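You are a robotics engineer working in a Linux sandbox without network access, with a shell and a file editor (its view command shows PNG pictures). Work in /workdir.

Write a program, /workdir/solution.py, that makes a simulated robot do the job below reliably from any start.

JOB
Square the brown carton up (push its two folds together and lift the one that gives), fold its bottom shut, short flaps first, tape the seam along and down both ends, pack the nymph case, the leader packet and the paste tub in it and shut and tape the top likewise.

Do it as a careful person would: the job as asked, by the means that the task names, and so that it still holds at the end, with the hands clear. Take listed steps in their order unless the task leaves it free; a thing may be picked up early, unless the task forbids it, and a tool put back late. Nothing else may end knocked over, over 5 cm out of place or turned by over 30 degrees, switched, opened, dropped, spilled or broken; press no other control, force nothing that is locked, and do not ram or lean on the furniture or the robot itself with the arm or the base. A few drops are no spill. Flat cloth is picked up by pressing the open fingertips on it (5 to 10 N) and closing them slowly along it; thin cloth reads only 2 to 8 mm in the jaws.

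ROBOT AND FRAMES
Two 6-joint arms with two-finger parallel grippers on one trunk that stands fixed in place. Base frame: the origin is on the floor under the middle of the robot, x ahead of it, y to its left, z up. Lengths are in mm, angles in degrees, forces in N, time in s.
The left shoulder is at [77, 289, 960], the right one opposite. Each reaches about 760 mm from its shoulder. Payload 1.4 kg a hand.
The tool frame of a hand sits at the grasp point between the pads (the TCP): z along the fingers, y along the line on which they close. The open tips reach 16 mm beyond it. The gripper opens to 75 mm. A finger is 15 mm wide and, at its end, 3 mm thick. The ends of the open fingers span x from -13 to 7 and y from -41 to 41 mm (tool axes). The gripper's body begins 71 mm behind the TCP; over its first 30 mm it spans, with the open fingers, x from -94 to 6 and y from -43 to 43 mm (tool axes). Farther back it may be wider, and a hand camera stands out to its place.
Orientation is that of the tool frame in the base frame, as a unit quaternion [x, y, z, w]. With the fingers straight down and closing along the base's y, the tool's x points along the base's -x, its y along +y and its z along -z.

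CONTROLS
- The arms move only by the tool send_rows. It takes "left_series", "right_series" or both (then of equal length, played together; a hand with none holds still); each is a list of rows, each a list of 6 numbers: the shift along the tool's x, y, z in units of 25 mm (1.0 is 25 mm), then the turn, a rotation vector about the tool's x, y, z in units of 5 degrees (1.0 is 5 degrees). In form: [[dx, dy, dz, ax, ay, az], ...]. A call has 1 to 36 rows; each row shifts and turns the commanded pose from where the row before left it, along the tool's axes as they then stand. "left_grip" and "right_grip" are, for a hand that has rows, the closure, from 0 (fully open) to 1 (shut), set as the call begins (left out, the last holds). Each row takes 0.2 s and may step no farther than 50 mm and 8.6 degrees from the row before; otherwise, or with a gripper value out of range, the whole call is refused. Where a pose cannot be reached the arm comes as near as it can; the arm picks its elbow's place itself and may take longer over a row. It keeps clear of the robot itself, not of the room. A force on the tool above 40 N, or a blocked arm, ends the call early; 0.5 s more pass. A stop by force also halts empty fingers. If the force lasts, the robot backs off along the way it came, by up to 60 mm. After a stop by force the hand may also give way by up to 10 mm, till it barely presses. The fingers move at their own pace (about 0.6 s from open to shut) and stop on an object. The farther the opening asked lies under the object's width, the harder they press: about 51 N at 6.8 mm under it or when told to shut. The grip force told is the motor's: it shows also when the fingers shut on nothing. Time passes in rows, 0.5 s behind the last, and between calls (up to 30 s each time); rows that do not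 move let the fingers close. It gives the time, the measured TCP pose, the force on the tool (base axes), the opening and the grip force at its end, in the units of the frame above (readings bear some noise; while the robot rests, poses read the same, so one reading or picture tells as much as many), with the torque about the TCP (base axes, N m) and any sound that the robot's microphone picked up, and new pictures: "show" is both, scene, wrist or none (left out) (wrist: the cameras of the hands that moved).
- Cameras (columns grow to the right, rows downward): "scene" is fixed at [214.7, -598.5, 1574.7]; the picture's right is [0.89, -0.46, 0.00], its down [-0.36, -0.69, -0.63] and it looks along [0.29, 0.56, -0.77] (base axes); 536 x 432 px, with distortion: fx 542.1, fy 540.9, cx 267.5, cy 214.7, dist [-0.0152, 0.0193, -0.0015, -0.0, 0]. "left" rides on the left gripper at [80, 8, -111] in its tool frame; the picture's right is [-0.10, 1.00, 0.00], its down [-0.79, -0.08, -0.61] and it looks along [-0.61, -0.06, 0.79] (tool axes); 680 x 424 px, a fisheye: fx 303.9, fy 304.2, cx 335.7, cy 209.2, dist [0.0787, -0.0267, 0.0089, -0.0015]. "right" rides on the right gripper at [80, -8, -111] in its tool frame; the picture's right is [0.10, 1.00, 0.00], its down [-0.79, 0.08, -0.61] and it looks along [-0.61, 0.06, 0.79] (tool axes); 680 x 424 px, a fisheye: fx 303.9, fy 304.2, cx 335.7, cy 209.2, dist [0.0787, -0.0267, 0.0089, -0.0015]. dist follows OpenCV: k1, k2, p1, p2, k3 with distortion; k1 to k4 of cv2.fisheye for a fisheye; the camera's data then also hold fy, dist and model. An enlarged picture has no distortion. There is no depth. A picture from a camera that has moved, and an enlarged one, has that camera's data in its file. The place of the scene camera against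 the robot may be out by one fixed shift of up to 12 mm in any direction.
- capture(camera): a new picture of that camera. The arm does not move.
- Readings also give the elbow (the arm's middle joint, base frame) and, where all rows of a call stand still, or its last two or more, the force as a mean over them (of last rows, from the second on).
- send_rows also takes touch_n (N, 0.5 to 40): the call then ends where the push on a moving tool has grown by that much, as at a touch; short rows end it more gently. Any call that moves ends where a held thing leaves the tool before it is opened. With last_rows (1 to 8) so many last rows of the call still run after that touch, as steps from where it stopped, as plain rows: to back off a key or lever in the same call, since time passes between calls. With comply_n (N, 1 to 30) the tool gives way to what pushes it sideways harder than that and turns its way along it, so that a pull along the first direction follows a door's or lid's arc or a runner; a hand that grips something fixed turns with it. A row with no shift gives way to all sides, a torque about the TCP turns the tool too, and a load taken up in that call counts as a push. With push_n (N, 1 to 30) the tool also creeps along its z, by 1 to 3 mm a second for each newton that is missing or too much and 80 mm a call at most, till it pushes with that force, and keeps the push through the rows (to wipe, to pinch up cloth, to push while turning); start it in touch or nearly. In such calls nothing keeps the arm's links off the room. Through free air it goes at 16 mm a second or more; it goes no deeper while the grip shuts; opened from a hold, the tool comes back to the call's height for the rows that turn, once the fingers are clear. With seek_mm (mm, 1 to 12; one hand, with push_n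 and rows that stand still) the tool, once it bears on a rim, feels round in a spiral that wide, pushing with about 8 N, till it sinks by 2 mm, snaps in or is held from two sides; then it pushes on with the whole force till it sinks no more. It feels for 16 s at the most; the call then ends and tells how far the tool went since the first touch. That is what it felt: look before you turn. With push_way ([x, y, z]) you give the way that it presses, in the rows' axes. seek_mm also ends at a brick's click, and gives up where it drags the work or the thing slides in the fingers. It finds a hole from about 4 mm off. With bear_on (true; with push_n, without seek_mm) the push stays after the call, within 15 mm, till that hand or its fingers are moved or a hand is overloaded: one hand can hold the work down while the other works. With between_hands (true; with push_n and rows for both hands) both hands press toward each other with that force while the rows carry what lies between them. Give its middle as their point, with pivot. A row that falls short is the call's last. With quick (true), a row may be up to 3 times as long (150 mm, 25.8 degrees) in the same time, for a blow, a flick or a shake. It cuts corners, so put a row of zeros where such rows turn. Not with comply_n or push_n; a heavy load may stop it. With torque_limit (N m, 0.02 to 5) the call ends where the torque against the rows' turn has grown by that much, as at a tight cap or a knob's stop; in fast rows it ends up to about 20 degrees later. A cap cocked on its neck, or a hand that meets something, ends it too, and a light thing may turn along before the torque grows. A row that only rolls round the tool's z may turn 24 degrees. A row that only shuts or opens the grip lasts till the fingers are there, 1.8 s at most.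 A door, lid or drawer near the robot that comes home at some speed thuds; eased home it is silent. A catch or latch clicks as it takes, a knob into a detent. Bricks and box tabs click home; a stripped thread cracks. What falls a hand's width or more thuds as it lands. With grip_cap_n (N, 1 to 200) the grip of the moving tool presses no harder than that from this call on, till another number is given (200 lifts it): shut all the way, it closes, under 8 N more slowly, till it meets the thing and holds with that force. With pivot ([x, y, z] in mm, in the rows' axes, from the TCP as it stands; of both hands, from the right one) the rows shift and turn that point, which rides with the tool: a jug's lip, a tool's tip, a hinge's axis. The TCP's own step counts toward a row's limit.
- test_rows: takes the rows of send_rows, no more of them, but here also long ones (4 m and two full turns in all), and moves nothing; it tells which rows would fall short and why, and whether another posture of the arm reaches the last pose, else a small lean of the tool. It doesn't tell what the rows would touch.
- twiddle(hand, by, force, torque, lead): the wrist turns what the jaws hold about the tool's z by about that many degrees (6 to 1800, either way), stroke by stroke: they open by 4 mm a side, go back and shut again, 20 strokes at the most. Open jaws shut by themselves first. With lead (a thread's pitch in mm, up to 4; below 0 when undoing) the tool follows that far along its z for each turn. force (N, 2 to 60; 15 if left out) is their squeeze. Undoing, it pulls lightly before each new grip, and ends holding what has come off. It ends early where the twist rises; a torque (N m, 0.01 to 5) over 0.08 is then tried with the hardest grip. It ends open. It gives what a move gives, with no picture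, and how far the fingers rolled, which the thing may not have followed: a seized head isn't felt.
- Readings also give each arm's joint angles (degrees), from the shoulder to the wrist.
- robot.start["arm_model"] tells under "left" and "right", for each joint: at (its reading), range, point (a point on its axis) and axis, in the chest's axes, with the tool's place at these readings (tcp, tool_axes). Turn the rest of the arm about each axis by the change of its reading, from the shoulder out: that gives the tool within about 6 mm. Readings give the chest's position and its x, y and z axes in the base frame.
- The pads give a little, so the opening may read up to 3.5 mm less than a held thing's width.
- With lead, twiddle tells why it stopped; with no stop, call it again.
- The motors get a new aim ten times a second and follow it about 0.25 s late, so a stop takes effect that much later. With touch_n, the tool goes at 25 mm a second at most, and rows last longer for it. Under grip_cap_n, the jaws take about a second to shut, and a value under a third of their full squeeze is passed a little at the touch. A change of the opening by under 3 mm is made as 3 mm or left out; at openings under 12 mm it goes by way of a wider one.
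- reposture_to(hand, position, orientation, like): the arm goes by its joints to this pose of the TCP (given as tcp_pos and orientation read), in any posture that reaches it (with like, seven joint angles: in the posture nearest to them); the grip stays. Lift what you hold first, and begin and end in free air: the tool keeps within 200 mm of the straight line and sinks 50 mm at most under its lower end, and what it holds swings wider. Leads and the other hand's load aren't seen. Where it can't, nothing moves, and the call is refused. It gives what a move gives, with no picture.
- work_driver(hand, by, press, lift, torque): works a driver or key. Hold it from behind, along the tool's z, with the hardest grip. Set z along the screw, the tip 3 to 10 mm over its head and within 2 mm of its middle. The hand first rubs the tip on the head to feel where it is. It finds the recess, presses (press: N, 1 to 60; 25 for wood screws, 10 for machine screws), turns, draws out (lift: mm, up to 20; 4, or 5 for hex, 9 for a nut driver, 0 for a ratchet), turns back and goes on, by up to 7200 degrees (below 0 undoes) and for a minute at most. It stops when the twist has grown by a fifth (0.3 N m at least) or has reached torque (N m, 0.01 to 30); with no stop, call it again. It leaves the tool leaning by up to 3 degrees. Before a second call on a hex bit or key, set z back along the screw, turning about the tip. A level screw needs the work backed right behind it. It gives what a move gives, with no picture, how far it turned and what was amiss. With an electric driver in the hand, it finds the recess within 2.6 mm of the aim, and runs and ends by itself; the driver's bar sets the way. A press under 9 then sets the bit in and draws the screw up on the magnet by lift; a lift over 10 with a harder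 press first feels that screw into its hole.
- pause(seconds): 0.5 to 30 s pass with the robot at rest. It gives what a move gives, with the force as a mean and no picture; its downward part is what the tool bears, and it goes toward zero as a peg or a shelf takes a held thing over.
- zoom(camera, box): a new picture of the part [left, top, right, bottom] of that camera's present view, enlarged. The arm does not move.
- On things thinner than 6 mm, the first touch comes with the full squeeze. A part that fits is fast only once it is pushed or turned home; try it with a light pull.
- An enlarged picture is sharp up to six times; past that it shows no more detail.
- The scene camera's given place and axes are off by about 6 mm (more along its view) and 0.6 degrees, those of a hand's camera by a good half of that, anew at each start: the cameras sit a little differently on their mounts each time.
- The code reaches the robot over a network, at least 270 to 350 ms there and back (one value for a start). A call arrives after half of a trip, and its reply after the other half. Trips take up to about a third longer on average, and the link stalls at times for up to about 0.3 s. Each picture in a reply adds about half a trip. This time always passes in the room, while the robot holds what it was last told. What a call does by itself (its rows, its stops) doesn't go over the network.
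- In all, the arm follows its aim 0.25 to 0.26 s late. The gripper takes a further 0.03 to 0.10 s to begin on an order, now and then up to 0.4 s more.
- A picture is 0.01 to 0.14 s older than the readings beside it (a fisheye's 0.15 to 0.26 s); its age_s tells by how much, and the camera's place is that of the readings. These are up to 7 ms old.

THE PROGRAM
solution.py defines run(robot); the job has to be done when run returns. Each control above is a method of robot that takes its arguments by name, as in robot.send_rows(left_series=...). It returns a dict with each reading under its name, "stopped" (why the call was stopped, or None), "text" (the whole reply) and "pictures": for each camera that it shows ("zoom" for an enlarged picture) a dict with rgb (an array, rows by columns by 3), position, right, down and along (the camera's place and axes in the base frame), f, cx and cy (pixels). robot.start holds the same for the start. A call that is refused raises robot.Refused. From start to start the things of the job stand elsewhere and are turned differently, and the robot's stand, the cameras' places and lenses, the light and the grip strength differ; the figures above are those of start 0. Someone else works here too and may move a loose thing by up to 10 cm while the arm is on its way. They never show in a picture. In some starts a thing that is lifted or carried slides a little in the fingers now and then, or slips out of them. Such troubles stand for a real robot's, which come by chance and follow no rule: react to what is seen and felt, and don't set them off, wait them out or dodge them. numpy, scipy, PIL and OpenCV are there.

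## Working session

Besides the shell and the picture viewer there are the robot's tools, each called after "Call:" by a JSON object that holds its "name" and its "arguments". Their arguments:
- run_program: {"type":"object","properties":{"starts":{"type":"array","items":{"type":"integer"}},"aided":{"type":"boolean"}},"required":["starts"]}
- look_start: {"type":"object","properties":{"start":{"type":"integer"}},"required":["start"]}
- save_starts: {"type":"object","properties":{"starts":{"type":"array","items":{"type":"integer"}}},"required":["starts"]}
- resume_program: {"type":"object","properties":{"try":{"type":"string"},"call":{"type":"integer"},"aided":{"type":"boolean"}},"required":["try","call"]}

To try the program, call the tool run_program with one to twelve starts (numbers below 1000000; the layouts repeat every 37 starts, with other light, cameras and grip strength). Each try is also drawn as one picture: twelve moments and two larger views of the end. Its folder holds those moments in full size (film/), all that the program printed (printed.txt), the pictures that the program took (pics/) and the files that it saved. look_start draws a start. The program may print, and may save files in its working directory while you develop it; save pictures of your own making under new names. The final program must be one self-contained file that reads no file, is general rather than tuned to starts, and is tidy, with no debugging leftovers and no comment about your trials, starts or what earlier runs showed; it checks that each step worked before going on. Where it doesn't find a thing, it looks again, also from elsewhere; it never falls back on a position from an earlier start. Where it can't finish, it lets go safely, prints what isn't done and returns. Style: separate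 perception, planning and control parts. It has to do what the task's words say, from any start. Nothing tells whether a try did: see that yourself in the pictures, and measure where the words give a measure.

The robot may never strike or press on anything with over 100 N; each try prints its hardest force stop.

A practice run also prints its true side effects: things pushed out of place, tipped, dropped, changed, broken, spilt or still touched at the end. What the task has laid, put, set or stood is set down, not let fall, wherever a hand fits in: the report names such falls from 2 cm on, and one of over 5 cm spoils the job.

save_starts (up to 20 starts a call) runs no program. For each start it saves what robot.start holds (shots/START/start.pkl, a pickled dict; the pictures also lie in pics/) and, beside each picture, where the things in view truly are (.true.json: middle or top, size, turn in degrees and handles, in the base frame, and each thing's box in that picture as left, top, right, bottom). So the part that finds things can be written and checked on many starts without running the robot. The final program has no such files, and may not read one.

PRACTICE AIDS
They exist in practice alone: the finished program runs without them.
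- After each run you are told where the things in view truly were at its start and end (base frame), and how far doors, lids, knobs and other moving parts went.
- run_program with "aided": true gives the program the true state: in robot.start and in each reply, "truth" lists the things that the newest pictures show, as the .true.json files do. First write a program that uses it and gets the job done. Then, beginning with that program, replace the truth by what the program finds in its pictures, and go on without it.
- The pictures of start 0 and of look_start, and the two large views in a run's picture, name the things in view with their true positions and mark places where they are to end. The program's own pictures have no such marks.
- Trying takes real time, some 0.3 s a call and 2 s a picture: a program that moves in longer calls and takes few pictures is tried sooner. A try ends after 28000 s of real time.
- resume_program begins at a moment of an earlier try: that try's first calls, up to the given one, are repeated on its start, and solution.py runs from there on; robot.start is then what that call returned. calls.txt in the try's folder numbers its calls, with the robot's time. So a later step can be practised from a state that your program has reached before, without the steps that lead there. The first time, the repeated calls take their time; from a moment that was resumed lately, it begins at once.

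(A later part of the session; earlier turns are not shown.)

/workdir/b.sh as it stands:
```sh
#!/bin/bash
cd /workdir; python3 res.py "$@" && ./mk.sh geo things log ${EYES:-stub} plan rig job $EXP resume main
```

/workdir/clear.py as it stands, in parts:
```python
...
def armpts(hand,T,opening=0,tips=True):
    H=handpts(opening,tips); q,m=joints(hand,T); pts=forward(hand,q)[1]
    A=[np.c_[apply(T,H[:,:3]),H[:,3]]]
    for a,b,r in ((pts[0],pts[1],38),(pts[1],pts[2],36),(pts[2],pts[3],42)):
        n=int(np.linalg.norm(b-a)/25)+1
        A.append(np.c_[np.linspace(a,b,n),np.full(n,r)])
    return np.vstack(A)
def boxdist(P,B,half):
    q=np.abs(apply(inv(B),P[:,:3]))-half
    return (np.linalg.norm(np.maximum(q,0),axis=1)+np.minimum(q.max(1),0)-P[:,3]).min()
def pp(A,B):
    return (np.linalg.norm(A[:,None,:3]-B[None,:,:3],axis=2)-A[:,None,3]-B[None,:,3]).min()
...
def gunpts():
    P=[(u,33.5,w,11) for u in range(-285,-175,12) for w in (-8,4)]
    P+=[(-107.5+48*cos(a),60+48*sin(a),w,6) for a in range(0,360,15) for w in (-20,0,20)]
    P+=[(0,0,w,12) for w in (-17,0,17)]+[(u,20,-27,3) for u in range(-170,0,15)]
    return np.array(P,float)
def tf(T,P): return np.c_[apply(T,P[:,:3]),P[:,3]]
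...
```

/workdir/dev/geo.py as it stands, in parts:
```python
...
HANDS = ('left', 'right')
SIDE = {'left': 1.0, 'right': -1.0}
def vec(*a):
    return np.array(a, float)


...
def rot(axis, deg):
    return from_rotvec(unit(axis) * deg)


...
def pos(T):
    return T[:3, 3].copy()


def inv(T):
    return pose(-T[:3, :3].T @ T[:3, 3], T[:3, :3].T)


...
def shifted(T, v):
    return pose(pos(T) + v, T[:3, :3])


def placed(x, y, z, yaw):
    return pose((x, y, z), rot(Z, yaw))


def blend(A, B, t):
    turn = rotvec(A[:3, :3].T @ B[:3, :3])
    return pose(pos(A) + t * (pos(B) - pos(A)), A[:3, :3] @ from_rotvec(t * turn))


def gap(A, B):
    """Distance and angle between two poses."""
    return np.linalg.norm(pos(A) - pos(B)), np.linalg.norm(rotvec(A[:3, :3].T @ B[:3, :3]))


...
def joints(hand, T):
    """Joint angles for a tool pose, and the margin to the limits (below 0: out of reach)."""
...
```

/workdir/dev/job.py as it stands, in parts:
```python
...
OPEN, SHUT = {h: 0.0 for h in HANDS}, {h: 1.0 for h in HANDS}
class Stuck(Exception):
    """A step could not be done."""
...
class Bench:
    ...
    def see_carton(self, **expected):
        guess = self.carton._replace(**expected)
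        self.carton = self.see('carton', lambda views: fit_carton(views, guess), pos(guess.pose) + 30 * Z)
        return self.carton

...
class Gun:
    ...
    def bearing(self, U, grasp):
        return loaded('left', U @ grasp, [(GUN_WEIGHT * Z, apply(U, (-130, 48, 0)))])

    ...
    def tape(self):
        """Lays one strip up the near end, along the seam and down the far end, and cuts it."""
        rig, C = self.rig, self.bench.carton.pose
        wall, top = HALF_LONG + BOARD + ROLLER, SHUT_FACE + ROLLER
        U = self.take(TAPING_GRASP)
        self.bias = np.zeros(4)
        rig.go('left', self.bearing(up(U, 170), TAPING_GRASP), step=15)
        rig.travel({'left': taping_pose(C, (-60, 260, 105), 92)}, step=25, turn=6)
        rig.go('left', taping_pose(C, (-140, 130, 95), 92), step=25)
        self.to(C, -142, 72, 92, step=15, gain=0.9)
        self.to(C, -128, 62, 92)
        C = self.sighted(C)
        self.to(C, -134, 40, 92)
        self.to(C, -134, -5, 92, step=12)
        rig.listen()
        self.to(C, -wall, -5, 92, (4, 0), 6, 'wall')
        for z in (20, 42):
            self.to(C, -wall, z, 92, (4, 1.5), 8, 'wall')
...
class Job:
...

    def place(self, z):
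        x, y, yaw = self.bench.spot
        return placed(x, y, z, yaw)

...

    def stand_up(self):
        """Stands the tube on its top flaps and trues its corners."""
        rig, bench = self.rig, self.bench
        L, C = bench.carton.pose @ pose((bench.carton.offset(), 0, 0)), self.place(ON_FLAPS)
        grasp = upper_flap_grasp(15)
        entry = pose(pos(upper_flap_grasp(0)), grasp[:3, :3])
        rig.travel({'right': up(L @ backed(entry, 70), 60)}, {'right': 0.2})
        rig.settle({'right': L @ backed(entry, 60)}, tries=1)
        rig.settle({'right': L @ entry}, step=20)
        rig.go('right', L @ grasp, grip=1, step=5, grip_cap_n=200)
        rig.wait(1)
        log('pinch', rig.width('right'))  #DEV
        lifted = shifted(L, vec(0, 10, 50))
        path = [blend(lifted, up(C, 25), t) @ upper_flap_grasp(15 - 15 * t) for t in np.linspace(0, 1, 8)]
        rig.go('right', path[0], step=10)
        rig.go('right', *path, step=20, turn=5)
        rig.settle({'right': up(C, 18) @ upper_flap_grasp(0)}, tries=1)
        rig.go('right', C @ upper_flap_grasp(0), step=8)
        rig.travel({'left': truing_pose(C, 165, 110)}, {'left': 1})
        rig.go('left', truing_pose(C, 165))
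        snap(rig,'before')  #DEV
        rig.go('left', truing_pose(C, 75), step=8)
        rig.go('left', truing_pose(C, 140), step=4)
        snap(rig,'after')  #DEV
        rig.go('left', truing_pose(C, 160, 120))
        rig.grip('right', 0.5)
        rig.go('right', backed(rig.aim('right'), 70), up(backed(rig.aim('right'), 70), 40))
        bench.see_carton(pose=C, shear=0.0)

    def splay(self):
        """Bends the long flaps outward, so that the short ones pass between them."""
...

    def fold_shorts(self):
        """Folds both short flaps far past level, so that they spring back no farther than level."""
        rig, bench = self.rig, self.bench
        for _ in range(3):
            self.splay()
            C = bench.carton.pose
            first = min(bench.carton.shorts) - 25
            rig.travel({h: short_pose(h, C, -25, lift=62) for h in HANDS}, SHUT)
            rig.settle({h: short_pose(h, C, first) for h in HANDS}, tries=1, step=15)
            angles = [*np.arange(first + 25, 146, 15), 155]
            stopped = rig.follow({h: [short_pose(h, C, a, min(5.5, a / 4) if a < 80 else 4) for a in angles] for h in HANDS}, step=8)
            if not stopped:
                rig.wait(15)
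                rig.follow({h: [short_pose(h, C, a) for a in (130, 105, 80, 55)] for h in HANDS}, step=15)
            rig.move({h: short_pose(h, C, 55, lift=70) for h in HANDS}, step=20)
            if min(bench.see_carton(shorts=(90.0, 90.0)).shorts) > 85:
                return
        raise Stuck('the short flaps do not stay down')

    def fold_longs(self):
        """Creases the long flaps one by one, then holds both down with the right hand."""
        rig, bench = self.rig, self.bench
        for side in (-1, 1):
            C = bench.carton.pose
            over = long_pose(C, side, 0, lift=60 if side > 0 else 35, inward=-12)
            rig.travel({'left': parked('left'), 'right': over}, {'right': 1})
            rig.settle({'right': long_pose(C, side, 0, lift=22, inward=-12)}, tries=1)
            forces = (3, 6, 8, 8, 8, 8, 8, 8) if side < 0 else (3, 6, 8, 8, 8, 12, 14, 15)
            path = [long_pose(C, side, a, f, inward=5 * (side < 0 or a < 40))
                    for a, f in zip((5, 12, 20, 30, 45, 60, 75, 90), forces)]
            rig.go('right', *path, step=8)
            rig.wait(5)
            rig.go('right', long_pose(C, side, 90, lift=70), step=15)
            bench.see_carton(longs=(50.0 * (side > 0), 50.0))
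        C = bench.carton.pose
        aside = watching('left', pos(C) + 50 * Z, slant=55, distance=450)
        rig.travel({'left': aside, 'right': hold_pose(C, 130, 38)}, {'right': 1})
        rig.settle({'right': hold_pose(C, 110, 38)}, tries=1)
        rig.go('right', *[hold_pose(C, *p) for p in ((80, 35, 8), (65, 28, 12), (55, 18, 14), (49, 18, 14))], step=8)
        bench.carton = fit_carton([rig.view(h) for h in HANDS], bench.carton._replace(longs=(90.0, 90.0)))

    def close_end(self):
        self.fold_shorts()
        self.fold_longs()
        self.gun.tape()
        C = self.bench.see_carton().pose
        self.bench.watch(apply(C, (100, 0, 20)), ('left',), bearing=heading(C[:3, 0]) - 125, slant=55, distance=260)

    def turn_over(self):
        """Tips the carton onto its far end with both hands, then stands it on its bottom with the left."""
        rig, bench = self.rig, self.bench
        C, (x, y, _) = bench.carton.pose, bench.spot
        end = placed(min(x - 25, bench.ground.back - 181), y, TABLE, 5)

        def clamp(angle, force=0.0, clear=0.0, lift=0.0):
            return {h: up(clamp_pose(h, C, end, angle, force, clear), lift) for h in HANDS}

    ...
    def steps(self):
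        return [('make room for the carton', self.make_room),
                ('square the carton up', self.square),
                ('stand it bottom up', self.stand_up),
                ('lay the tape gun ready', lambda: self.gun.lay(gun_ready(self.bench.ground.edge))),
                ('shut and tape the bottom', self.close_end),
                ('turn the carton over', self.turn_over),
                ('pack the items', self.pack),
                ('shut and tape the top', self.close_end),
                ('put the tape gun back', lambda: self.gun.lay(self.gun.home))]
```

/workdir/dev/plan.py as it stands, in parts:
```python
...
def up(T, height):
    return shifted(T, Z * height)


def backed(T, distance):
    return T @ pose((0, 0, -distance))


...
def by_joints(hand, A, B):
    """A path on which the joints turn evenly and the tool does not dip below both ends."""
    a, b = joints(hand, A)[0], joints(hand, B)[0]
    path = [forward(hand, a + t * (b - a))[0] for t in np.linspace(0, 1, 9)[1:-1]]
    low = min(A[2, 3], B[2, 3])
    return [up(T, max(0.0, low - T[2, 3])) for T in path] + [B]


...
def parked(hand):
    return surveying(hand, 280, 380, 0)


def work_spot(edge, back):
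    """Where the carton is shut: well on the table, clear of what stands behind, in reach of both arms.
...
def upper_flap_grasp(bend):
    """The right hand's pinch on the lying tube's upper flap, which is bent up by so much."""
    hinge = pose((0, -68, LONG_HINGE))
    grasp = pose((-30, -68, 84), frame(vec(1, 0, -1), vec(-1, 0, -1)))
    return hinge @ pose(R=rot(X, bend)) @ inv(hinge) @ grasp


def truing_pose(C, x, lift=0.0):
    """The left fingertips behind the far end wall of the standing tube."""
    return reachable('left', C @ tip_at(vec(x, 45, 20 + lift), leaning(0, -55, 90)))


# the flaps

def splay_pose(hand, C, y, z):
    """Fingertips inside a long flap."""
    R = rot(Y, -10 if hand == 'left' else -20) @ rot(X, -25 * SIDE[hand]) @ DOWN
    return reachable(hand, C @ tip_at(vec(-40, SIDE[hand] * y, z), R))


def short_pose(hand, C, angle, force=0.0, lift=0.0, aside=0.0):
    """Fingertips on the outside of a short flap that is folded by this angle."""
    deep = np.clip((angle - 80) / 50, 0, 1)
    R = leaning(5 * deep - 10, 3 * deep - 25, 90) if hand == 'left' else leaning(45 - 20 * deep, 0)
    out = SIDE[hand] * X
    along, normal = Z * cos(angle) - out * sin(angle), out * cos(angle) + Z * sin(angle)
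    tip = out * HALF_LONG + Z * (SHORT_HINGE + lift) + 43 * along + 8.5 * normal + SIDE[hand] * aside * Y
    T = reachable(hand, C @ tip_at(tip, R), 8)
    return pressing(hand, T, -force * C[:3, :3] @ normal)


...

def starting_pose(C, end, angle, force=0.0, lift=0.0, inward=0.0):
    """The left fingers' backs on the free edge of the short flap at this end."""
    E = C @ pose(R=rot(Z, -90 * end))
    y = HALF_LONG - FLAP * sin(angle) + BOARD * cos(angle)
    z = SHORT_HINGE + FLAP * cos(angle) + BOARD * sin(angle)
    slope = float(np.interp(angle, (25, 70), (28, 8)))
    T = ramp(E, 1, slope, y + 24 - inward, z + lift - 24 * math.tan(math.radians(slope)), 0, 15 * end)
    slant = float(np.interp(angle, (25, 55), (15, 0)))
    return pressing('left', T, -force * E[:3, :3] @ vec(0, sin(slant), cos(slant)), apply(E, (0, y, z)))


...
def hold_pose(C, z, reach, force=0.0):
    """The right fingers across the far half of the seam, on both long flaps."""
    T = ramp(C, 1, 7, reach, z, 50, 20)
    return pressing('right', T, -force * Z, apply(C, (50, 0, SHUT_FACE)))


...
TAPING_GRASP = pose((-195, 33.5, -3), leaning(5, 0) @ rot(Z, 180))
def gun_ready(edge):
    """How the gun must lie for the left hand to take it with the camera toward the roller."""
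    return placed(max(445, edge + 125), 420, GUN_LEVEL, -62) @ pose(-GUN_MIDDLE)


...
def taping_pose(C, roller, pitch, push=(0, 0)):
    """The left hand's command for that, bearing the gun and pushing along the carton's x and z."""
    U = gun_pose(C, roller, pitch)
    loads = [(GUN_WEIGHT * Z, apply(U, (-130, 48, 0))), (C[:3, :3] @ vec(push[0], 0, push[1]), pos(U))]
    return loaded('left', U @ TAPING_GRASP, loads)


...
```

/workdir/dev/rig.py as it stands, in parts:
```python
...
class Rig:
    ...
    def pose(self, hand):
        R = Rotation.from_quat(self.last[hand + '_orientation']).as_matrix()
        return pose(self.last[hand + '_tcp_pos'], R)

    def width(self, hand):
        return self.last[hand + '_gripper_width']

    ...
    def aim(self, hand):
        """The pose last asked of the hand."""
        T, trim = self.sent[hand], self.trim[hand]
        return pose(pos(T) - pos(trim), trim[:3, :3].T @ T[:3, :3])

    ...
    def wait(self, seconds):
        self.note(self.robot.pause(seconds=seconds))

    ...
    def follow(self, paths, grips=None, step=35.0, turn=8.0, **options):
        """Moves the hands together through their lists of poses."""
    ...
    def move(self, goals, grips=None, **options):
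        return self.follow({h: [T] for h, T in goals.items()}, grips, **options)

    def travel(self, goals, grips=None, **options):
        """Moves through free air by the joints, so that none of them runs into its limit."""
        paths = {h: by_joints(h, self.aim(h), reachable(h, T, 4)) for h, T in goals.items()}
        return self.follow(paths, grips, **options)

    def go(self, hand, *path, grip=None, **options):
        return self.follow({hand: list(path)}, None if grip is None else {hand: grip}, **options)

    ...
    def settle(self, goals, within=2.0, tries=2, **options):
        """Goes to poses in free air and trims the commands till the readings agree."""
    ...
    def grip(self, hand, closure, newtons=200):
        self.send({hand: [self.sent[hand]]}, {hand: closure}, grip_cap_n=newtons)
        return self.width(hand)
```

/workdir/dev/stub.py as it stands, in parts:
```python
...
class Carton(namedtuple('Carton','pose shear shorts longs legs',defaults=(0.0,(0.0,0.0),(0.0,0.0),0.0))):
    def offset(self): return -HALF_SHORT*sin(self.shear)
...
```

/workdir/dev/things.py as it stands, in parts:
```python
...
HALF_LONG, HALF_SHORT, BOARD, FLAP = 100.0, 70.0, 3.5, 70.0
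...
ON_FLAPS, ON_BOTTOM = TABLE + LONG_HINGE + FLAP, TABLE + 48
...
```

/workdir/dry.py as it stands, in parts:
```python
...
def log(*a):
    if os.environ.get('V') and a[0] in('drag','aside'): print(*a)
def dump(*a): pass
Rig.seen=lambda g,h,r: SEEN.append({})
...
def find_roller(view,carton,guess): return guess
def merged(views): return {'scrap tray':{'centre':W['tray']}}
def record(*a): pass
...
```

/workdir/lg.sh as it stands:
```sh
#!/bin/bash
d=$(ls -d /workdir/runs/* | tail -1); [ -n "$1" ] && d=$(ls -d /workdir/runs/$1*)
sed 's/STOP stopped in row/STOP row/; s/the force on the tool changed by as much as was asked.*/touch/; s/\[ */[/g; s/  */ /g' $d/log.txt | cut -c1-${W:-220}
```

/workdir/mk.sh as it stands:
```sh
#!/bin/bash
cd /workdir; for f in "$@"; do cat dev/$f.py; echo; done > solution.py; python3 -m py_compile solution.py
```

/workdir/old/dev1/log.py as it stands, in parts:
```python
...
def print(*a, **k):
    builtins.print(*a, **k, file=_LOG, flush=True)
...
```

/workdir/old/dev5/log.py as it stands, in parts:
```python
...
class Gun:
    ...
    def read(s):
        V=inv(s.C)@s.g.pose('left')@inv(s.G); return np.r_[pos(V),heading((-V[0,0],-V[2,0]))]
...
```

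```bash
cd /workdir; cat > k18.py <<'E'
exec(''.join(open(f'dev/{n}.py').read() for n in ('geo','things','plan')))
np.set_printoptions(precision=0,suppress=True)
for dx in (-50,0,100):
    x,y,yaw=work_spot(275+dx,585+dx); C=placed(x,y,ON_FLAPS,yaw); U=gun_ready(275+dx)
    print(dx,x,y,yaw)
    for T in (up(U,170)@TAPING_GRASP,taping_pose(C,(-60,260,105),92),taping_pose(C,(-140,130,95),92),taping_pose(C,(-142,0,72),92),taping_pose(C,(-134,0,-5),92)):
        print(pos(T),*joints('left',T))
E
python3 k18.py
```

```text
-50 348.0 55.0 39.94869951602336
[405. 459. 926.] [-34.  25.  87.  68.  85.  84.] 19.73963245107302
[ 109.  186. 1159.] [-170.  -31.  129.  170.  130.  174.] -81.75275161742474
[ 128.   34. 1150.] [105. -47. 135.   6. 145.   6.] 32.94783992055122
[ 211.  -68. 1137.] [ 80. -22. 131. -19. 120.   1.] 43.57737418982964
[ 218.  -64. 1060.] [ 78. -18. 147. -39. 118.   1.] 28.25289278261988
0 375.0 46.09 36.69254457066758
[405. 459. 926.] [-34.  25.  87.  68.  85.  84.] 19.73963245107302
[ 143.  189. 1166.] [-130.  -39.  133.  177.   93.  178.] -88.68755734222972
[ 155.   37. 1156.] [ 92. -51. 137.   5. 129.   2.] 37.25097064004186
[ 232.  -69. 1139.] [ 73. -22. 131. -20. 110.   0.] 43.729546547863265
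[ 239.  -66. 1062.] [ 71. -17. 146. -40. 108.   0.] 28.70716783348894
100 448.0 22.0 28.689175560128156
[460. 459. 926.] [-30.  36.  70.  74.  85.  88.] 14.136970671931167
[ 234.  196. 1152.] [-23. -49. 125.  50.   6. -40.] 3.8933879172533636
[ 231.   44. 1162.] [ 51. -48. 137.   0.  80.  -2.] 38.30151241784739
[ 291.  -72. 1141.] [ 57. -16. 127. -22.  85.  -2.] 47.591457955283204
[ 299.  -69. 1063.] [ 55. -10. 141. -43.  84.  -2.] 33.91034450973575
```

```bash
cd /workdir; cat > k18.py <<'E'
exec(''.join(open(f'dev/{n}.py').read() for n in ('geo','things','plan')))
import clear as CL
np.set_printoptions(precision=0,suppress=True)
def ev(path,C,back):
    R=CL.armpts('right',hold_pose(C,49,18,14)); o=[]
    for T in path:
        G=CL.tf(T@inv(TAPING_GRASP),CL.gunpts()); A=CL.armpts('left',T,22); P=np.vstack([G,A])
        m=P[:,2]-P[:,3]<1000
        tr=[(P[k,0]-P[k,3]).min()-xf for zt,xf in ((865,172),(975,78)) for k in [(P[:,2]-P[:,3]<zt)&(np.abs(P[:,1])<(330 if zt<900 else 215))] if k.any()]
        o.append((joints('left',T)[1],CL.pp(G,R),CL.pp(A,R),CL.boxdist(G,C,vec(104,74,50)),(G[:,2]-G[:,3]).min()-730,((back+(P[m,2]-730)*0.43-P[m,0])*0.92-P[m,3]).min(),min(tr+[99])))
    return np.min(o,0)
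for dx in (-50,0,100):
  for z in (ON_FLAPS,ON_BOTTOM):
    x,y,yaw=work_spot(275+dx,585+dx); C=placed(x,y,z,yaw); U=gun_ready(275+dx)
    A=up(U,170)@TAPING_GRASP
    for B in ((-140,130,95),(-140,90,95),(-150,60,100)):
        B_=taping_pose(C,B,92); E=taping_pose(C,(-142,0,72),92)
        print(dx,z,B,ev(by_joints('left',A,B_),C,585+dx),ev([blend(B_,E,t) for t in np.linspace(0,1,5)],C,585+dx))
    A=taping_pose(C,(133,0,100),72)
    print(' back',ev(by_joints('left',A,up(U,185)@TAPING_GRASP),C,585+dx))
print('ik gun-right arm-right gun-carton table leaflet trunk')
E
python3 k18.py
```

```text
-50 846.0 (-140, 130, 95) [ 28. -11.  28. -27. 130.  95.  51.] [ 33.  31.  40.  55. 198. 331.  51.]
-50 846.0 (-140, 90, 95) [ 29. -15.  34. -28. 127.  91.  80.] [ 41.  31.  40.  55. 198. 331.  80.]
-50 846.0 (-150, 60, 100) [ 29. -16.  28. -42. 123.  86.  93.] [ 43.  31.  40.  55. 198. 331.  93.]
 back [ 16.  55. 158.  33. 184.  82.  99.]
-50 778.0 (-140, 130, 95) [ 23.  -1.  55.   5. 101.  94. -23.] [ 23.  43.  44.  56. 130. 304. -23.]
-50 778.0 (-140, 90, 95) [ 25. -13.  55.  -4.  94.  89.   5.] [ 25.  43.  44.  56. 130. 304.   5.]
-50 778.0 (-150, 60, 100) [ 29. -12.  36. -10.  88.  84.  23.] [ 29.  43.  44.  56. 130. 304.  23.]
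 back [ 16.  59. 162.  48. 141.  78.  99.]
0 846.0 (-140, 130, 95) [ 28.  -8.  37.  -6. 142. 144.  83.] [ 37.  30.  41.  55. 201. 357.  83.]
0 846.0 (-140, 90, 95) [ 29. -15.  30. -15. 136. 139.  99.] [ 40.  30.  41.  55. 201. 357.  99.]
0 846.0 (-150, 60, 100) [ 29. -17.  35. -28. 130. 134.  99.] [ 43.  30.  41.  55. 201. 357.  99.]
 back [ 16.  55. 159.  31. 184. 124.  99.]
0 778.0 (-140, 130, 95) [ 22.   5.  66.  30. 112. 144.   5.] [ 22.  40.  42.  55. 132. 329.   5.]
0 778.0 (-140, 90, 95) [ 24.  -3.  54.   5. 102. 137.  31.] [ 24.  40.  42.  55. 132. 329.  31.]
0 778.0 (-150, 60, 100) [ 28.  -8.  54.  -3.  95. 131.  48.] [ 28.  40.  42.  55. 132. 329.  48.]
 back [ 16.  59. 164.  46. 140. 114.  99.]
100 846.0 (-140, 130, 95) [ 23.  21.  84.  49. 184. 195.  99.] [ 38.  29.  50.  51. 204. 389.  99.]
100 846.0 (-140, 90, 95) [ 24.  -7.  59.  18. 170. 188.  99.] [ 41.  29.  50.  51. 204. 389.  99.]
100 846.0 (-150, 60, 100) [ 25. -12.  44.   2. 162. 183.  99.] [ 45.  29.  50.  51. 204. 389.  99.]
 back [ 11.  52. 162.  34. 184. 162.  99.]
100 778.0 (-140, 130, 95) [ 22.  47. 108.  60. 137. 194.  86.] [ 22.  33.  43.  51. 136. 362.  86.]
100 778.0 (-140, 90, 95) [ 26.  13.  80.  31. 124. 185.  97.] [ 26.  33.  43.  51. 136. 362.  99.]
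100 778.0 (-150, 60, 100) [ 27.  -6.  66.  21. 118. 179.  99.] [ 30.  33.  43.  51. 136. 362.  99.]
 back [ 11.  57. 168.  47. 143. 131.  99.]
ik gun-right arm-right gun-carton table leaflet trunk
```

```bash
cd /workdir; cat > k19.py <<'E'
exec(open('k18.py').read().split('for dx')[0])
from scipy.optimize import minimize
cases=[]
for dx in (-50,100):
  for z in (ON_FLAPS,ON_BOTTOM):
    x,y,yaw=work_spot(275+dx,585+dx); cases.append((placed(x,y,z,yaw),up(gun_ready(275+dx),150)@TAPING_GRASP,585+dx))
def sc(p,show=False):
    out=[]
    for C,A,back in cases:
        V1=taping_pose(C,p[:3],p[3]); V2=taping_pose(C,p[4:7],92); E=taping_pose(C,(-142,0,72),92)
        path=by_joints('left',A,V1)[1::2]+[blend(V1,V2,t) for t in (.33,.66,1)]+[blend(V2,E,.5)]
        e=ev(path,C,back); out.append(e)
    out=np.array(out)
    if show: print(np.round(p),out.min(0))
    return -np.minimum(out*(2.5,1,1,1,1,1,1),60).min()
rng=np.random.default_rng(0); best=(99,None)
for p in ([20,160,110,70,-110,100,105],[60,180,110,60,-100,100,110],[40,140,120,80,-120,90,110],[100,200,120,45,-100,110,110],[0,130,130,60,-130,80,100]):
    s=sc(np.array(p,float),True); best=min(best,(s,p),key=lambda a:a[0])
for i in range(70):
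    p=np.array(best[1])+rng.normal(0,1,7)*(20,15,10,8,10,12,8); s=sc(p)
    if s<best[0]: best=(s,p)
sc(np.array(best[1]),True)
E
time python3 k19.py
```

```text
[  20.  160.  110.   70. -110.  100.  105.] [ 17.  60.  92.  56. 145. 138.  29.]
[  60.  180.  110.   60. -100.  100.  110.] [  3.  58.  91.  57. 148. 133.  45.]
[  40.  140.  120.   80. -120.   90.  110.] [ 24.  42.  86.  61. 147. 139.  35.]
[ 100.  200.  120.   45. -100.  110.  110.] [-13.  64.  96.  56. 147. 166.  38.]
[   0.  130.  130.   60. -130.   80.  100.] [ 20.  34.  81.  58. 142. 118.  26.]
[ 51. 167. 129.  85. -68. 124. 127.] [ 20.  52. 103.  60. 157. 161.  60.]
real	0m24.991s
user	0m20.408s
sys	0m4.395s
```

```bash
cd /workdir; python3 - <<'E'
s=open('dev/plan.py').read()
a=s.index('def truing_pose'); b=s.index('# the flaps')
s=s[:a]+s[b:]
s=s.replace("slope = float(np.interp(angle, (25, 70), (28, 8)))","slope = float(np.interp(angle, (-20, 0, 25, 70), (42, 28, 28, 8)))")
s=s.replace("def short_pose(hand, C, angle, force=0.0, lift=0.0, aside=0.0):","def short_pose(hand, C, angle, force=0.0, lift=0.0):").replace(" + SIDE[hand] * aside * Y","")
s=s.replace('''def starting_pose(C, end, angle, force=0.0, lift=0.0, inward=0.0):
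    """The left fingers' backs on the free edge of the short flap at this end."""
    E = C @ pose(R=rot(Z, -90 * end))
''','''def starting_pose(carton, end, angle, force=0.0, lift=0.0, inward=0.0):
    """The left fingers' backs on the free edge of the short flap at this end."""
    E = carton.pose @ placed(end * HALF_LONG, 0, 0, -90 * end - 0.8 * carton.shear) @ pose((0, -HALF_LONG, 0))
''')
open('dev/plan.py','w').write(s)
s=open('dev/job.py').read()
s=s.replace('''        rig.go('left', self.bearing(up(U, 170), TAPING_GRASP), step=15)
        rig.travel({'left': taping_pose(C, (-60, 260, 105), 92)}, step=25, turn=6)
        rig.go('left', taping_pose(C, (-140, 130, 95), 92), step=25)
''','''        rig.go('left', self.bearing(up(U, 150), TAPING_GRASP), step=15)
        rig.travel({'left': taping_pose(C, (45, 155, 120), 82)}, step=25, turn=6)
        rig.go('left', taping_pose(C, (-95, 105, 115), 92), step=25)
''')
s=s.replace('''    def place(self, z):
        x, y, yaw = self.bench.spot
        return placed(x, y, z, yaw)''','''    def place(self, z, turned=0.0):
        x, y, yaw = self.bench.spot
        return placed(x, y, z, yaw + turned)''')
a=s.index('    def stand_up'); b=s.index('    def splay')
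s=s[:a]+'''    def let_go(self):
        """The right hand leaves the long flap that it pinches."""
        rig = self.rig
        rig.grip('right', 0.5)
        rig.go('right', backed(rig.aim('right'), 70), up(backed(rig.aim('right'), 70), 40))

    def stand_up(self):
        """Stands the tube on its top flaps, turned ahead by as much as the folding turns it back."""
        rig, bench = self.rig, self.bench
        L, C = bench.carton.pose @ pose((bench.carton.offset(), 0, 0)), self.place(ON_FLAPS, 14)
        grasp = upper_flap_grasp(15)
        entry = pose(pos(upper_flap_grasp(0)), grasp[:3, :3])
        rig.travel({'right': up(L @ backed(entry, 70), 60)}, {'right': 0.2})
        rig.settle({'right': L @ backed(entry, 60)}, tries=1)
        rig.settle({'right': L @ entry}, step=20)
        rig.go('right', L @ grasp, grip=1, step=5, grip_cap_n=200)
        rig.wait(1)
        log('pinch', rig.width('right'))  #DEV
        lifted = shifted(L, vec(0, 10, 50))
        path = [blend(lifted, up(C, 25), t) @ upper_flap_grasp(15 - 15 * t) for t in np.linspace(0, 1, 8)]
        rig.go('right', path[0], step=10)
        rig.go('right', *path, step=20, turn=5)
        rig.settle({'right': up(C, 18) @ upper_flap_grasp(0)}, tries=1)
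        rig.go('right', C @ upper_flap_grasp(0), step=8)
        self.let_go()
        bench.see_carton(pose=C @ pose((15, 0, 0)), shear=12.0)

    def align(self):
        """Slides the carton back to the work spot by a long flap, if it has wandered off."""
        rig, bench, grasp = self.rig, self.bench, upper_flap_grasp(0)
        for _ in range(3):
            C = bench.carton.pose
            goal = self.place(C[2, 3], 1)
            if gap(C, goal)[0] < 20 and gap(C, goal)[1] < 5:
                return
            rig.travel({'right': up(C @ backed(grasp, 70), 20)}, {'right': 0.2})
            rig.settle({'right': C @ backed(grasp, 60)}, tries=1)
            rig.settle({'right': C @ grasp}, tries=1, step=20)
            log('pinch', rig.grip('right', 1))  #DEV
            rig.go('right', *[up(blend(C, goal, t), 2) @ grasp for t in (0.5, 1)], step=10, turn=3)
            rig.settle({'right': goal @ grasp}, tries=1)
            self.let_go()
            bench.see_carton(pose=goal)

'''+s[b:]
a=s.index('    def fold_shorts'); b=s.index('    def fold_longs')
s=s[:a]+'''    def start_shorts(self):
        """Bends the short flaps in one by one from above, as a squeeze would collapse the loose tube."""
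        rig, bench = self.rig, self.bench
        for k, end in enumerate((1, -1)):
            for _ in range(4):
                carton = bench.carton
                first = min(carton.shorts[k], 0)
                if carton.shorts[k] > 22:
                    break
                rig.travel({'left': starting_pose(carton, end, first, lift=45, inward=-12), 'right': parked('right')}, SHUT)
                rig.settle({'left': starting_pose(carton, end, first, lift=22, inward=-12)}, tries=1)
                presses = zip((first + 5, 12, 20, 30, 45, 60, 72), (3, 5, 6, 6, 6, 6, 6))
                if not rig.go('left', *[starting_pose(carton, end, a, f, inward=5) for a, f in presses], step=4):
                    rig.wait(5)
                    rig.go('left', *[starting_pose(carton, end, a) for a in (60, 45, 30)], step=15)
                rig.go('left', starting_pose(carton, end, 25, lift=50), step=15)
                squared = carton.pose @ pose(R=rot(Z, -0.6 * carton.shear))
                bench.see_carton(pose=squared, shear=2.0, shorts=tuple(np.where(np.arange(2) == k, 38, carton.shorts)))
            else:
                raise Stuck('a short flap does not bend in')

    def fold_shorts(self):
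        """Folds both short flaps far past level, so that they spring back no farther than level."""
        rig, bench = self.rig, self.bench
        for _ in range(4):
            C, now = bench.carton.pose, dict(zip(HANDS, bench.carton.shorts))
            rig.travel({h: short_pose(h, C, min(now[h], 60) - 22, lift=62) for h in HANDS}, SHUT)
            rig.settle({h: short_pose(h, C, now[h] - 22) for h in HANDS}, tries=1, step=15)
            angles = [*np.arange(min(now.values()) + 5, 141, 15), 152]
            folds = {h: [short_pose(h, C, max(a, now[h]), min(5.5, a / 4) if a < 80 else 4) for a in angles] for h in HANDS}
            if not rig.follow(folds, step=5):
                rig.wait(20)
                rig.follow({h: [short_pose(h, C, a) for a in (130, 105, 80, 55)] for h in HANDS}, step=15)
            rig.move({h: short_pose(h, C, 55, lift=70) for h in HANDS}, step=20)
            if min(bench.see_carton(shorts=(92.0, 92.0)).shorts) > 85:
                return
            if min(bench.carton.shorts) < 40:
                self.splay()
        raise Stuck('the short flaps do not stay down')

'''+s[b:]
s=s.replace('''        self.fold_shorts()
        self.fold_longs()''','''        self.fold_shorts()
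        self.align()
        self.fold_longs()''')
s=s.replace('''                ('shut and tape the bottom', self.close_end),''','''                ('shut and tape the bottom', self.close_bottom),''')
s=s.replace('''    def turn_over(self):''','''    def close_bottom(self):
        self.start_shorts()
        self.close_end()

    def turn_over(self):''')
open('dev/job.py','w').write(s)
E
sed -i 's/^def dump(\*a): pass/def dump(*a): pass\ndef snap(*a): pass/' dry.py; python3 dry.py 10 4 35; ./b.sh 064 2 5
```

```text
10 FAIL square the carton up Traceback (most recent call last):
  File "/workdir/dry.py", line 69, in one
    try: step()
         ~~~~^^
  File "job.py", line 476, in square
Stuck: the carton did not square up

10 d [0. 0.] 375,46,37 {'ny': '515,-240', 'le': '355,-380', 'pa': '355,-240'} 
4 FAIL square the carton up Traceback (most recent call last):
  File "/workdir/dry.py", line 69, in one
    try: step()
         ~~~~^^
  File "job.py", line 476, in square
Stuck: the carton did not square up

4 d [-50.   0.] 348,55,40 {} 
35 FAIL square the carton up Traceback (most recent call last):
  File "/workdir/dry.py", line 69, in one
    try: step()
         ~~~~^^
  File "job.py", line 476, in square
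Stuck: the carton did not square up

35 d [100.   0.] 448,22,29 {'ny': '455,-400', 'le': '455,-260'} 
064_start10 ['119', '204.1', 's', 'pause']
```

```bash
cd /workdir; python3 - <<'E'
s=open('dry.py').read()
s=s.replace("def merged(views)","_of=Job.open_folds\nJob.open_folds=lambda s,F,h: _of(s,F,h) or True\ndef merged(views)")
open('dry.py','w').write(s)
E
python3 dry.py 10 4 35
```

```text
10 d [0. 0.] 375,46,37 {'ny': '515,-240', 'le': '355,-380', 'pa': '355,-240'} 2stand_up:490/trunk-r-1 2stand_up:491/ik-r-2 2stand_up:491/trunk-r-2 4tape:313/arms-3 4tape:313/gunarm-5 4tape:329/gunarm-5 4leave_seam:359/ik-r-0 5turn_over:630/trunk-l-5 7tape:317/trunk-l-17 7tape:319/trunk-l-15 7tape:329/gunarm-7
4 d [-50.   0.] 348,55,40 {} 2stand_up:490/trunk-r-21 2stand_up:491/ik-r-3 2stand_up:491/trunk-r-29 2stand_up:492/ik-r-1 2stand_up:492/trunk-r-19 4tape:313/arms-6 4tape:313/gunarm-2 4tape:329/gunarm-5 5turn_over:618/trunk-l-1 5turn_over:619/trunk-l-1 5turn_over:630/trunk-l-33 5turn_over:631/trunk-l-15 7fold_shorts:565/trunk-r-7 7tape:317/trunk-l-35 7tape:319/trunk-l-34 7tape:329/gunarm-6
35 d [100.   0.] 448,22,29 {'ny': '455,-400', 'le': '455,-260'} 2stand_up:491/ik-r-0 4fold_longs:593/ik-r-10 4fold_longs:594/ik-r-5 4tape:313/gunarm-13 4tape:329/arms-1 4tape:329/gunarm-4 4leave_seam:359/ik-r-31 4steady:364/ik-r-22 7tape:329/gunarm-6
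```

Call:
{"name": "resume_program", "arguments": {"try": "064_start10", "call": 119, "aided": true}}

```text
start 10: the program ran to its end; ended at 585 s after 161 calls; force stops 0; side effects: none; picture: runs/071_start10/film.png
truly, at the start (base frame, mm): nymph case middle [603.0, -208.0, 743.0], turned 153.0 degrees; brown carton inside top [395.0, 180.0, 803.0], turned -90.0 degrees; leader packet middle [381.0, -120.0, 744.0], turned 108.0 degrees; paste tub middle [294.0, -128.0, 746.0], turned -130.0 degrees; brown carton left bottom flap middle [358.0, 210.0, 738.0], turned to 0.0 degrees (shut 90.0, open 0.0); brown carton front bottom flap middle [354.0, 180.0, 732.0], turned to 0.0 degrees (shut 90.0, open 0.0); brown carton left wall middle [435.0, 210.0, 738.0], turned to 2.0 degrees (shut 90.0, open 0.0); brown carton back bottom flap middle [354.0, 40.0, 741.0], turned to 0.0 degrees (shut 90.0, open 0.0); brown carton back wall middle [435.0, 40.0, 741.0], turned to 178.0 degrees (shut 90.0, open 0.0); brown carton left top flap middle [512.0, 210.0, 738.0], turned to 0.0 degrees (shut 90.0, open 0.0); brown carton front top flap middle [516.0, 180.0, 732.0], turned to 0.0 degrees (shut 90.0, open 0.0); red tape gun middle [454.0, 415.0, 759.0], turned 0.0 degrees; brown carton back top flap middle [516.0, 40.0, 741.0], turned to 0.0 degrees (shut 90.0, open 0.0); scrap tray middle [460.0, -355.0, 741.0], turned -87.0 degrees; carton leaflet middle [699.0, 110.0, 863.0], turned -90.0 degrees
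truly, at the end (base frame, mm): brown carton middle [327.0, 102.0, 846.0], turned -141.0 degrees; nymph case middle [362.0, -377.0, 743.0], turned 89.0 degrees; brown carton inside top [372.0, 47.0, 886.0], turned -141.0 degrees; leader packet middle [477.0, -218.0, 744.0], turned 85.0 degrees; paste tub middle [362.0, -240.0, 746.0], turned -153.0 degrees; brown carton left bottom flap middle [422.0, 88.0, 888.0], turned to 90.0 degrees (shut 90.0, open 0.0); brown carton left wall middle [450.0, 110.0, 846.0], turned to 88.9 degrees (shut 90.0, open 0.0); brown carton front bottom flap middle [349.0, 75.0, 892.0], turned to 90.3 degrees (shut 90.0, open 0.0); brown carton back bottom flap middle [393.0, 17.0, 893.0], turned to 88.8 degrees (shut 90.0, open 0.0); brown carton right bottom flap middle [320.0, 3.0, 886.0], turned to 93.9 degrees (shut 90.0, open 0.0); brown carton left top flap middle [450.0, 110.0, 769.0], turned to 1.0 degrees (shut 90.0, open 0.0); brown carton right wall middle [292.0, -19.0, 846.0], turned to 88.9 degrees (shut 90.0, open 0.0); brown carton back wall middle [416.0, -11.0, 846.0], turned to 91.1 degrees (shut 90.0, open 0.0); brown carton front top flap middle [327.0, 102.0, 765.0], turned to 1.2 degrees (shut 90.0, open 0.0); brown carton back top flap middle [415.0, -10.0, 765.0], turned to 1.0 degrees (shut 90.0, open 0.0); red tape gun middle [445.0, 424.0, 759.0], turned -61.0 degrees
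truly, parts that move: brown carton left bottom flap turns from 90 (shut) to 0 (open) degrees: 0 at the start, 0 to 142.3 on the way, 90 at the end; brown carton front bottom flap turns from 90 (shut) to 0 (open) degrees: 0 at the start, -13.5 to 90.4 on the way, 90.3 at the end; brown carton left wall turns from 90 (shut) to 0 (open) degrees: 2 at the start, 2 to 89.4 on the way, 88.9 at the end; brown carton back bottom flap turns from 90 (shut) to 0 (open) degrees: 0 at the start, -12.8 to 90.1 on the way, 88.8 at the end; brown carton back wall turns from 90 (shut) to 0 (open) degrees: 178 at the start, 90.6 to 178 on the way, 91.1 at the end; brown carton left top flap turns from 90 (shut) to 0 (open) degrees: 0 at the start, 0 to 1.3 on the way, 1 at the end; brown carton front top flap turns from 90 (shut) to 0 (open) degrees: 0 at the start, -1.4 to 6.1 on the way, 1.2 at the end; brown carton back top flap turns from 90 (shut) to 0 (open) degrees: 0 at the start, -4.4 to 9.5 on the way, 1 at the end
```

```bash
cd /workdir; W=130 ./lg.sh | grep -v "^#[0-9]* \(watch\|stand_up\|take\|release\|lay\)"
```

```text
== 2 stand it bottom up
pinch 2.5
#230 let_go r 409,-19,930 d0,1,0 r0,0,1 F-1,0,0 w38 m63 
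#231 let_go r 383,-50,1022 d6,8,2 r2,-1,0 F0,0,-1 w38 m58 
 > fit_carton 370,46,846 yaw51 sh15 S0,0 L1,-1
== 3 lay the tape gun ready
 > find_gun 596,364,759 yaw0
 > find_gun 596,364,759 yaw0
 > find_gun 472,275,759 yaw-60
== 4 shut and tape the bottom
#269 start_shorts l 467,158,1001 d0,1,-6 r0,0,0 F2,-2,1 w0 m12 r 287,-375,1040 d7,5,5 r1,-1,1 F2,-1,1 w0 m7 
#270 start_shorts l 466,159,980 d-1,3,-4 r1,0,0 F2,-1,1 w0 m12 
#272 start_shorts l 470,156,983 d3,0,-2 r0,-1,0 F0,0,0 w0 m12 
#279 start_shorts l 397,99,924 d10,0,8 r1,-3,0 F0,1,5 w0 m28 
#288 start_shorts l 436,125,959 d7,-1,3 r0,-2,1 F-1,-1,0 w0 m19 
#289 start_shorts l 441,126,1010 d7,-3,2 r0,-3,1 F-3,1,-1 w0 m18 
 > fit_carton 363,47,846 yaw42 sh3 S40,0 L-2,-1
#298 start_shorts l 250,-44,1008 d1,1,1 r0,-1,-1 F-1,1,-2 w0 m19 r 285,-376,1040 d5,4,5 r1,-1,1 F1,-1,1 w0 m7 
#299 start_shorts l 250,-44,986 d0,1,2 r0,0,0 F1,0,1 w0 m25 
#300 start_shorts l 253,-47,985 d3,-2,0 r0,-1,0 F0,0,2 w0 m25 
#308 start_shorts l 324,10,927 d0,-9,10 r-2,1,1 F-6,0,11 w0 m29 
#316 start_shorts l 289,-18,954 d2,-3,-2 r-1,0,0 F2,0,-1 w0 m29 
#318 start_shorts l 288,-25,1005 d6,-7,-2 r-1,-1,0 F-1,0,0 w0 m18 
 > fit_carton 369,49,846 yaw41 sh4 S40,33 L-1,-2
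#325 fold_shorts l 441,118,1006 d3,-1,-2 r0,-1,0 F-3,0,-1 w0 m19 r 284,-22,1003 d-2,1,-2 r0,0,1 F1,1,0 w0 m56 
#327 fold_shorts l 439,118,943 d1,-1,-3 r0,0,0 F3,-1,1 w0 m34 r 285,-25,943 d-1,-1,0 r0,0,1 F0,1,1 w0 m44 
#328 fold_shorts l 442,118,944 d4,0,-2 r0,-1,0 F2,-1,-2 w0 m34 
#335 fold_shorts l 421,104,870 d-10,-6,2 r-2,3,1 F-4,-1,3 w0 m52 r 309,-4,870 d14,15,9 r4,-4,0 F3,2,6 w0 m59 
#358 fold_shorts l 426,99,934 d7,-3,0 r-1,-1,1 F-2,0,-1 w0 m39 r 311,1,934 d2,5,3 r2,0,0 F2,2,-1 w0 m48 
#360 fold_shorts l 428,99,1006 d9,-3,2 r-1,-2,1 F-3,1,-2 w0 m23 r 310,2,1005 d2,6,4 r2,-1,1 F0,1,-2 w0 m61 
 > fit_carton 369,46,846 yaw39 sh3 S85,94 L-1,-1
#366 fold_shorts l 430,104,1005 d1,0,1 r0,-1,0 F-2,2,-3 w0 m21 r 295,-11,998 d-3,0,-2 r0,1,2 F2,1,1 w0 m59 
#368 fold_shorts l 418,94,929 d1,-1,-1 r0,0,0 F2,-1,1 w0 m39 r 310,-2,920 d-2,-2,-1 r0,0,0 F0,0,1 w0 m48 
#369 fold_shorts r 312,2,921 d0,1,1 r1,0,0 F-1,-2,0 w0 m49 
#374 fold_shorts l 426,100,870 d-6,-5,2 r-2,2,1 F-4,-1,3 w0 m52 r 309,-5,870 d16,14,9 r4,-4,0 F4,3,7 w0 m59 
#397 fold_shorts l 428,94,934 d8,-3,0 r-1,-2,1 F-2,1,-1 w0 m38 r 309,3,934 d3,8,3 r2,-1,1 F2,1,0 w0 m49 
#399 fold_shorts l 430,95,1005 d9,-3,1 r-1,-2,1 F-3,0,-2 w0 m22 r 310,5,1004 d4,10,3 r2,-1,1 F1,0,-1 w0 m61 
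 > fit_carton 369,45,846 yaw39 sh3 S86,94 L-1,-1
#405 fold_longs l 285,375,1037 d5,-5,2 r-1,-2,-1 F0,0,1 w75 m7 r 430,-46,1000 d-3,5,1 r2,1,-1 F-1,0,0 w0 m40 
#406 fold_longs r 432,-47,988 d-1,4,2 r1,0,0 F1,0,1 w0 m43 
#407 fold_longs r 434,-48,986 d1,3,0 r0,0,0 F0,2,0 w0 m44 
#413 fold_longs r 396,-6,914 d9,-1,21 r0,-5,-1 F-3,-3,12 w0 m43 
#421 fold_longs r 400,-3,977 d3,4,-4 r1,-1,0 F0,0,0 w0 m39 
 > fit_carton 368,48,846 yaw35 sh1 S86,94 L-2,52
#430 fold_longs l 284,376,1037 d4,-4,2 r-1,-1,0 F1,1,1 w75 m7 r 317,151,1022 d0,-1,-2 r0,-1,1 F-1,0,0 w0 m28 
#432 fold_longs r 316,150,981 d-2,-3,-5 r-1,0,1 F2,3,0 w0 m28 
#433 fold_longs r 319,154,984 d2,2,-2 r0,-1,0 F-1,0,-1 w0 m27 
#439 fold_longs r 362,83,910 d11,16,41 r9,-3,1 F-8,-7,32 w0 m27 
#447 fold_longs r 370,92,983 d7,5,3 r1,-1,-1 F2,2,0 w0 m26 
 > fit_carton 373,44,846 yaw36 sh1 S87,94 L44,52
#456 fold_longs l 256,250,1105 d5,-3,1 r0,-1,1 F0,0,3 w75 m5 r 389,100,995 d2,0,1 r0,-2,0 F-3,-2,-1 w0 m29 
#457 fold_longs r 388,100,977 d2,0,4 r0,0,0 F1,1,1 w0 m29 
#458 fold_longs r 388,101,974 d2,1,1 r0,-1,0 F0,1,1 w0 m29 
#462 fold_longs r 393,82,907 d0,19,28 r8,1,0 F-2,0,13 w0 m33 
 > fit_carton 377,39,846 yaw36 sh1 S90,94 L90,85
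 > find_gun 472,275,759 yaw-60
 > find_gun 472,275,759 yaw-60
#485 tape l 405,464,902 d-4,9,-10 r3,2,0 F-1,1,-5 w22 m25 
#492 tape l 321,188,1164 d2,4,-11 r1,3,2 F1,0,-2 w22 m25 
#495 tape l 204,42,1151 d-4,2,-30 r6,2,-2 F-1,0,-2 w22 m40 
#497 to l 233,-69,1108 d2,5,-31 r7,1,0 F-1,2,-5 w22 m45 
#499 to l 246,-63,1103 d4,5,-30 r7,1,1 F1,-2,-2 w22 m43 
 > fit_carton 376,40,846 yaw36 sh1 S90,94 L90,85
 guess -124,-2,64
 > find_roller -137,-15,61
#501 to l 242,-49,1083 d4,5,-29 r7,1,1 F1,-2,-2 w22 m36 
#503 to l 240,-47,1037 d3,7,-30 r7,1,1 F0,0,-2 w22 m28 
#505 to l 258,-39,1039 d-9,-5,-25 r1,6,-3 F-2,-4,-3 w22 m27 
#507 to l 259,-37,1073 d-9,-6,-24 r1,5,-3 F-3,-3,-7 w22 m31 rip
#508 to l 258,-30,1095 d-6,-6,-18 r1,4,-3 F-4,-2,-5 w22 m33 
near rip
#510 to l 258,-22,1095 d3,1,-19 r4,1,0 F-1,-1,-5 w22 m34 
#511 to l 262,-20,1107 d5,4,-25 r5,0,1 F-1,-1,-6 w22 m38 
#512 to l 272,-14,1109 d3,4,-24 r4,2,1 F0,0,-5 w22 m38 
#515 to l 272,-16,1099 d7,-3,16 r-2,-4,0 F-2,1,6 w22 m36 rip
 > fit_carton 380,41,846 yaw36 sh1 S90,94 L90,88
 guess -95,5,55
 > find_roller -100,6,60
#517 to l 290,-8,1095 d6,-4,18 r-2,-4,0 F-2,0,6 w22 m36 rip
 > fit_carton 380,40,846 yaw36 sh1 S90,94 L90,88
 guess -64,4,59
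 > find_roller -59,5,61
#519 to l 310,3,1095 d9,0,17 r-1,-5,1 F-4,2,6 w22 m36 rip
 > fit_carton 381,40,846 yaw36 sh1 S90,94 L90,88
 guess -36,3,60
 > find_roller -37,6,60
#521 to l 331,12,1095 d7,-2,15 r-1,-5,0 F-4,2,5 w22 m38 rip
top ripripriprip
#523 leave_seam r 411,84,924 d5,3,-1 r0,-1,-1 F-2,0,0 w0 m33 
#525 leave_seam r 476,-4,933 d7,4,2 r1,-1,-1 F-5,-1,0 w0 m23 
#528 to l 396,61,1100 d5,1,8 r0,-4,1 F-2,1,3 w22 m43 rip, rip
#532 to l 470,116,1094 d1,-2,13 r-2,-1,0 F-2,0,8 w22 m40 rip, rip
#534 to l 525,165,1064 d-1,-2,9 r-4,6,1 F-2,-1,9 w22 m30 
#537 steady r 384,-4,932 d-1,1,0 r1,0,1 F2,1,0 w0 m27 
#539 steady r 386,-11,909 d-1,10,16 r5,1,0 F2,-2,13 w0 m30 
 > fit_carton 376,47,846 yaw36 sh1 S90,94 L90,89
 guess 68,-1,57
 > find_roller 64,8,60
#542 to l 567,187,1037 d-6,-5,4 r-5,10,0 F-4,-2,8 w22 m26 rip
top2 rip, riprip, riprip
 > fit_carton 376,47,846 yaw36 sh1 S90,94 L90,89
 guess 82,6,57
 > find_roller 78,8,59
#544 to l 596,203,1032 d4,2,-5 r2,-2,1 F-3,-1,-3 w22 m24 rip
#545 to l 600,205,1012 d5,3,-10 r3,-2,1 F-4,-1,-3 w22 m22 
#547 to l 596,199,1007 d15,10,-10 r4,-7,4 F7,2,-4 w22 m20 rip
#548 to l 591,191,994 d15,10,-7 r4,-6,3 F6,2,-4 w22 m21 rip
#550 to l 588,187,976 d14,9,-4 r4,-6,3 F2,3,-2 w22 m22 rip
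far ripripriprip
#551 to l 571,173,991 d17,10,-6 r4,-8,3 F6,3,-6 w22 m24 
#553 to l 548,156,1014 d20,13,1 r4,-8,4 F8,4,-2 w22 m28 snap
snap 55
#555 to l 563,171,1021 d4,4,-8 r2,0,1 F-4,0,-4 w22 m29 
#558 to l 522,140,1132 d3,3,-12 r1,1,0 F-1,0,-6 w22 m35 
#560 tape r 391,-17,985 d4,4,3 r2,-1,0 F-2,-1,0 w0 m10 
#567 put_down l 409,460,943 d-1,7,-4 r3,0,-1 F-3,-3,-4 w22 m17 
#570 put_down l 405,460,780 d-7,5,-3 r2,2,0 F-1,0,-3 w22 m34 
 > fit_carton 371,46,846 yaw39 sh1 S90,94 L90,89
== done
```

```bash
cd /workdir
python3 - <<'E'
s=open('dev/job.py').read()
s=s.replace("angles = [*np.arange(min(now.values()) + 5, 141, 15), 152]","angles = [*np.arange(min(now.values()) + 5, 141, 15), 150, 160]")
open('dev/job.py','w').write(s)
E
tail -3 runs/071*/calls.txt | cut -c1-50; ./b.sh 071 5@585 9
```

```text
278 581.3 s capture
279 584.0 s send_rows
280 584.4 s capture
071_start10 ['280', '584.4', 's', 'capture']
```

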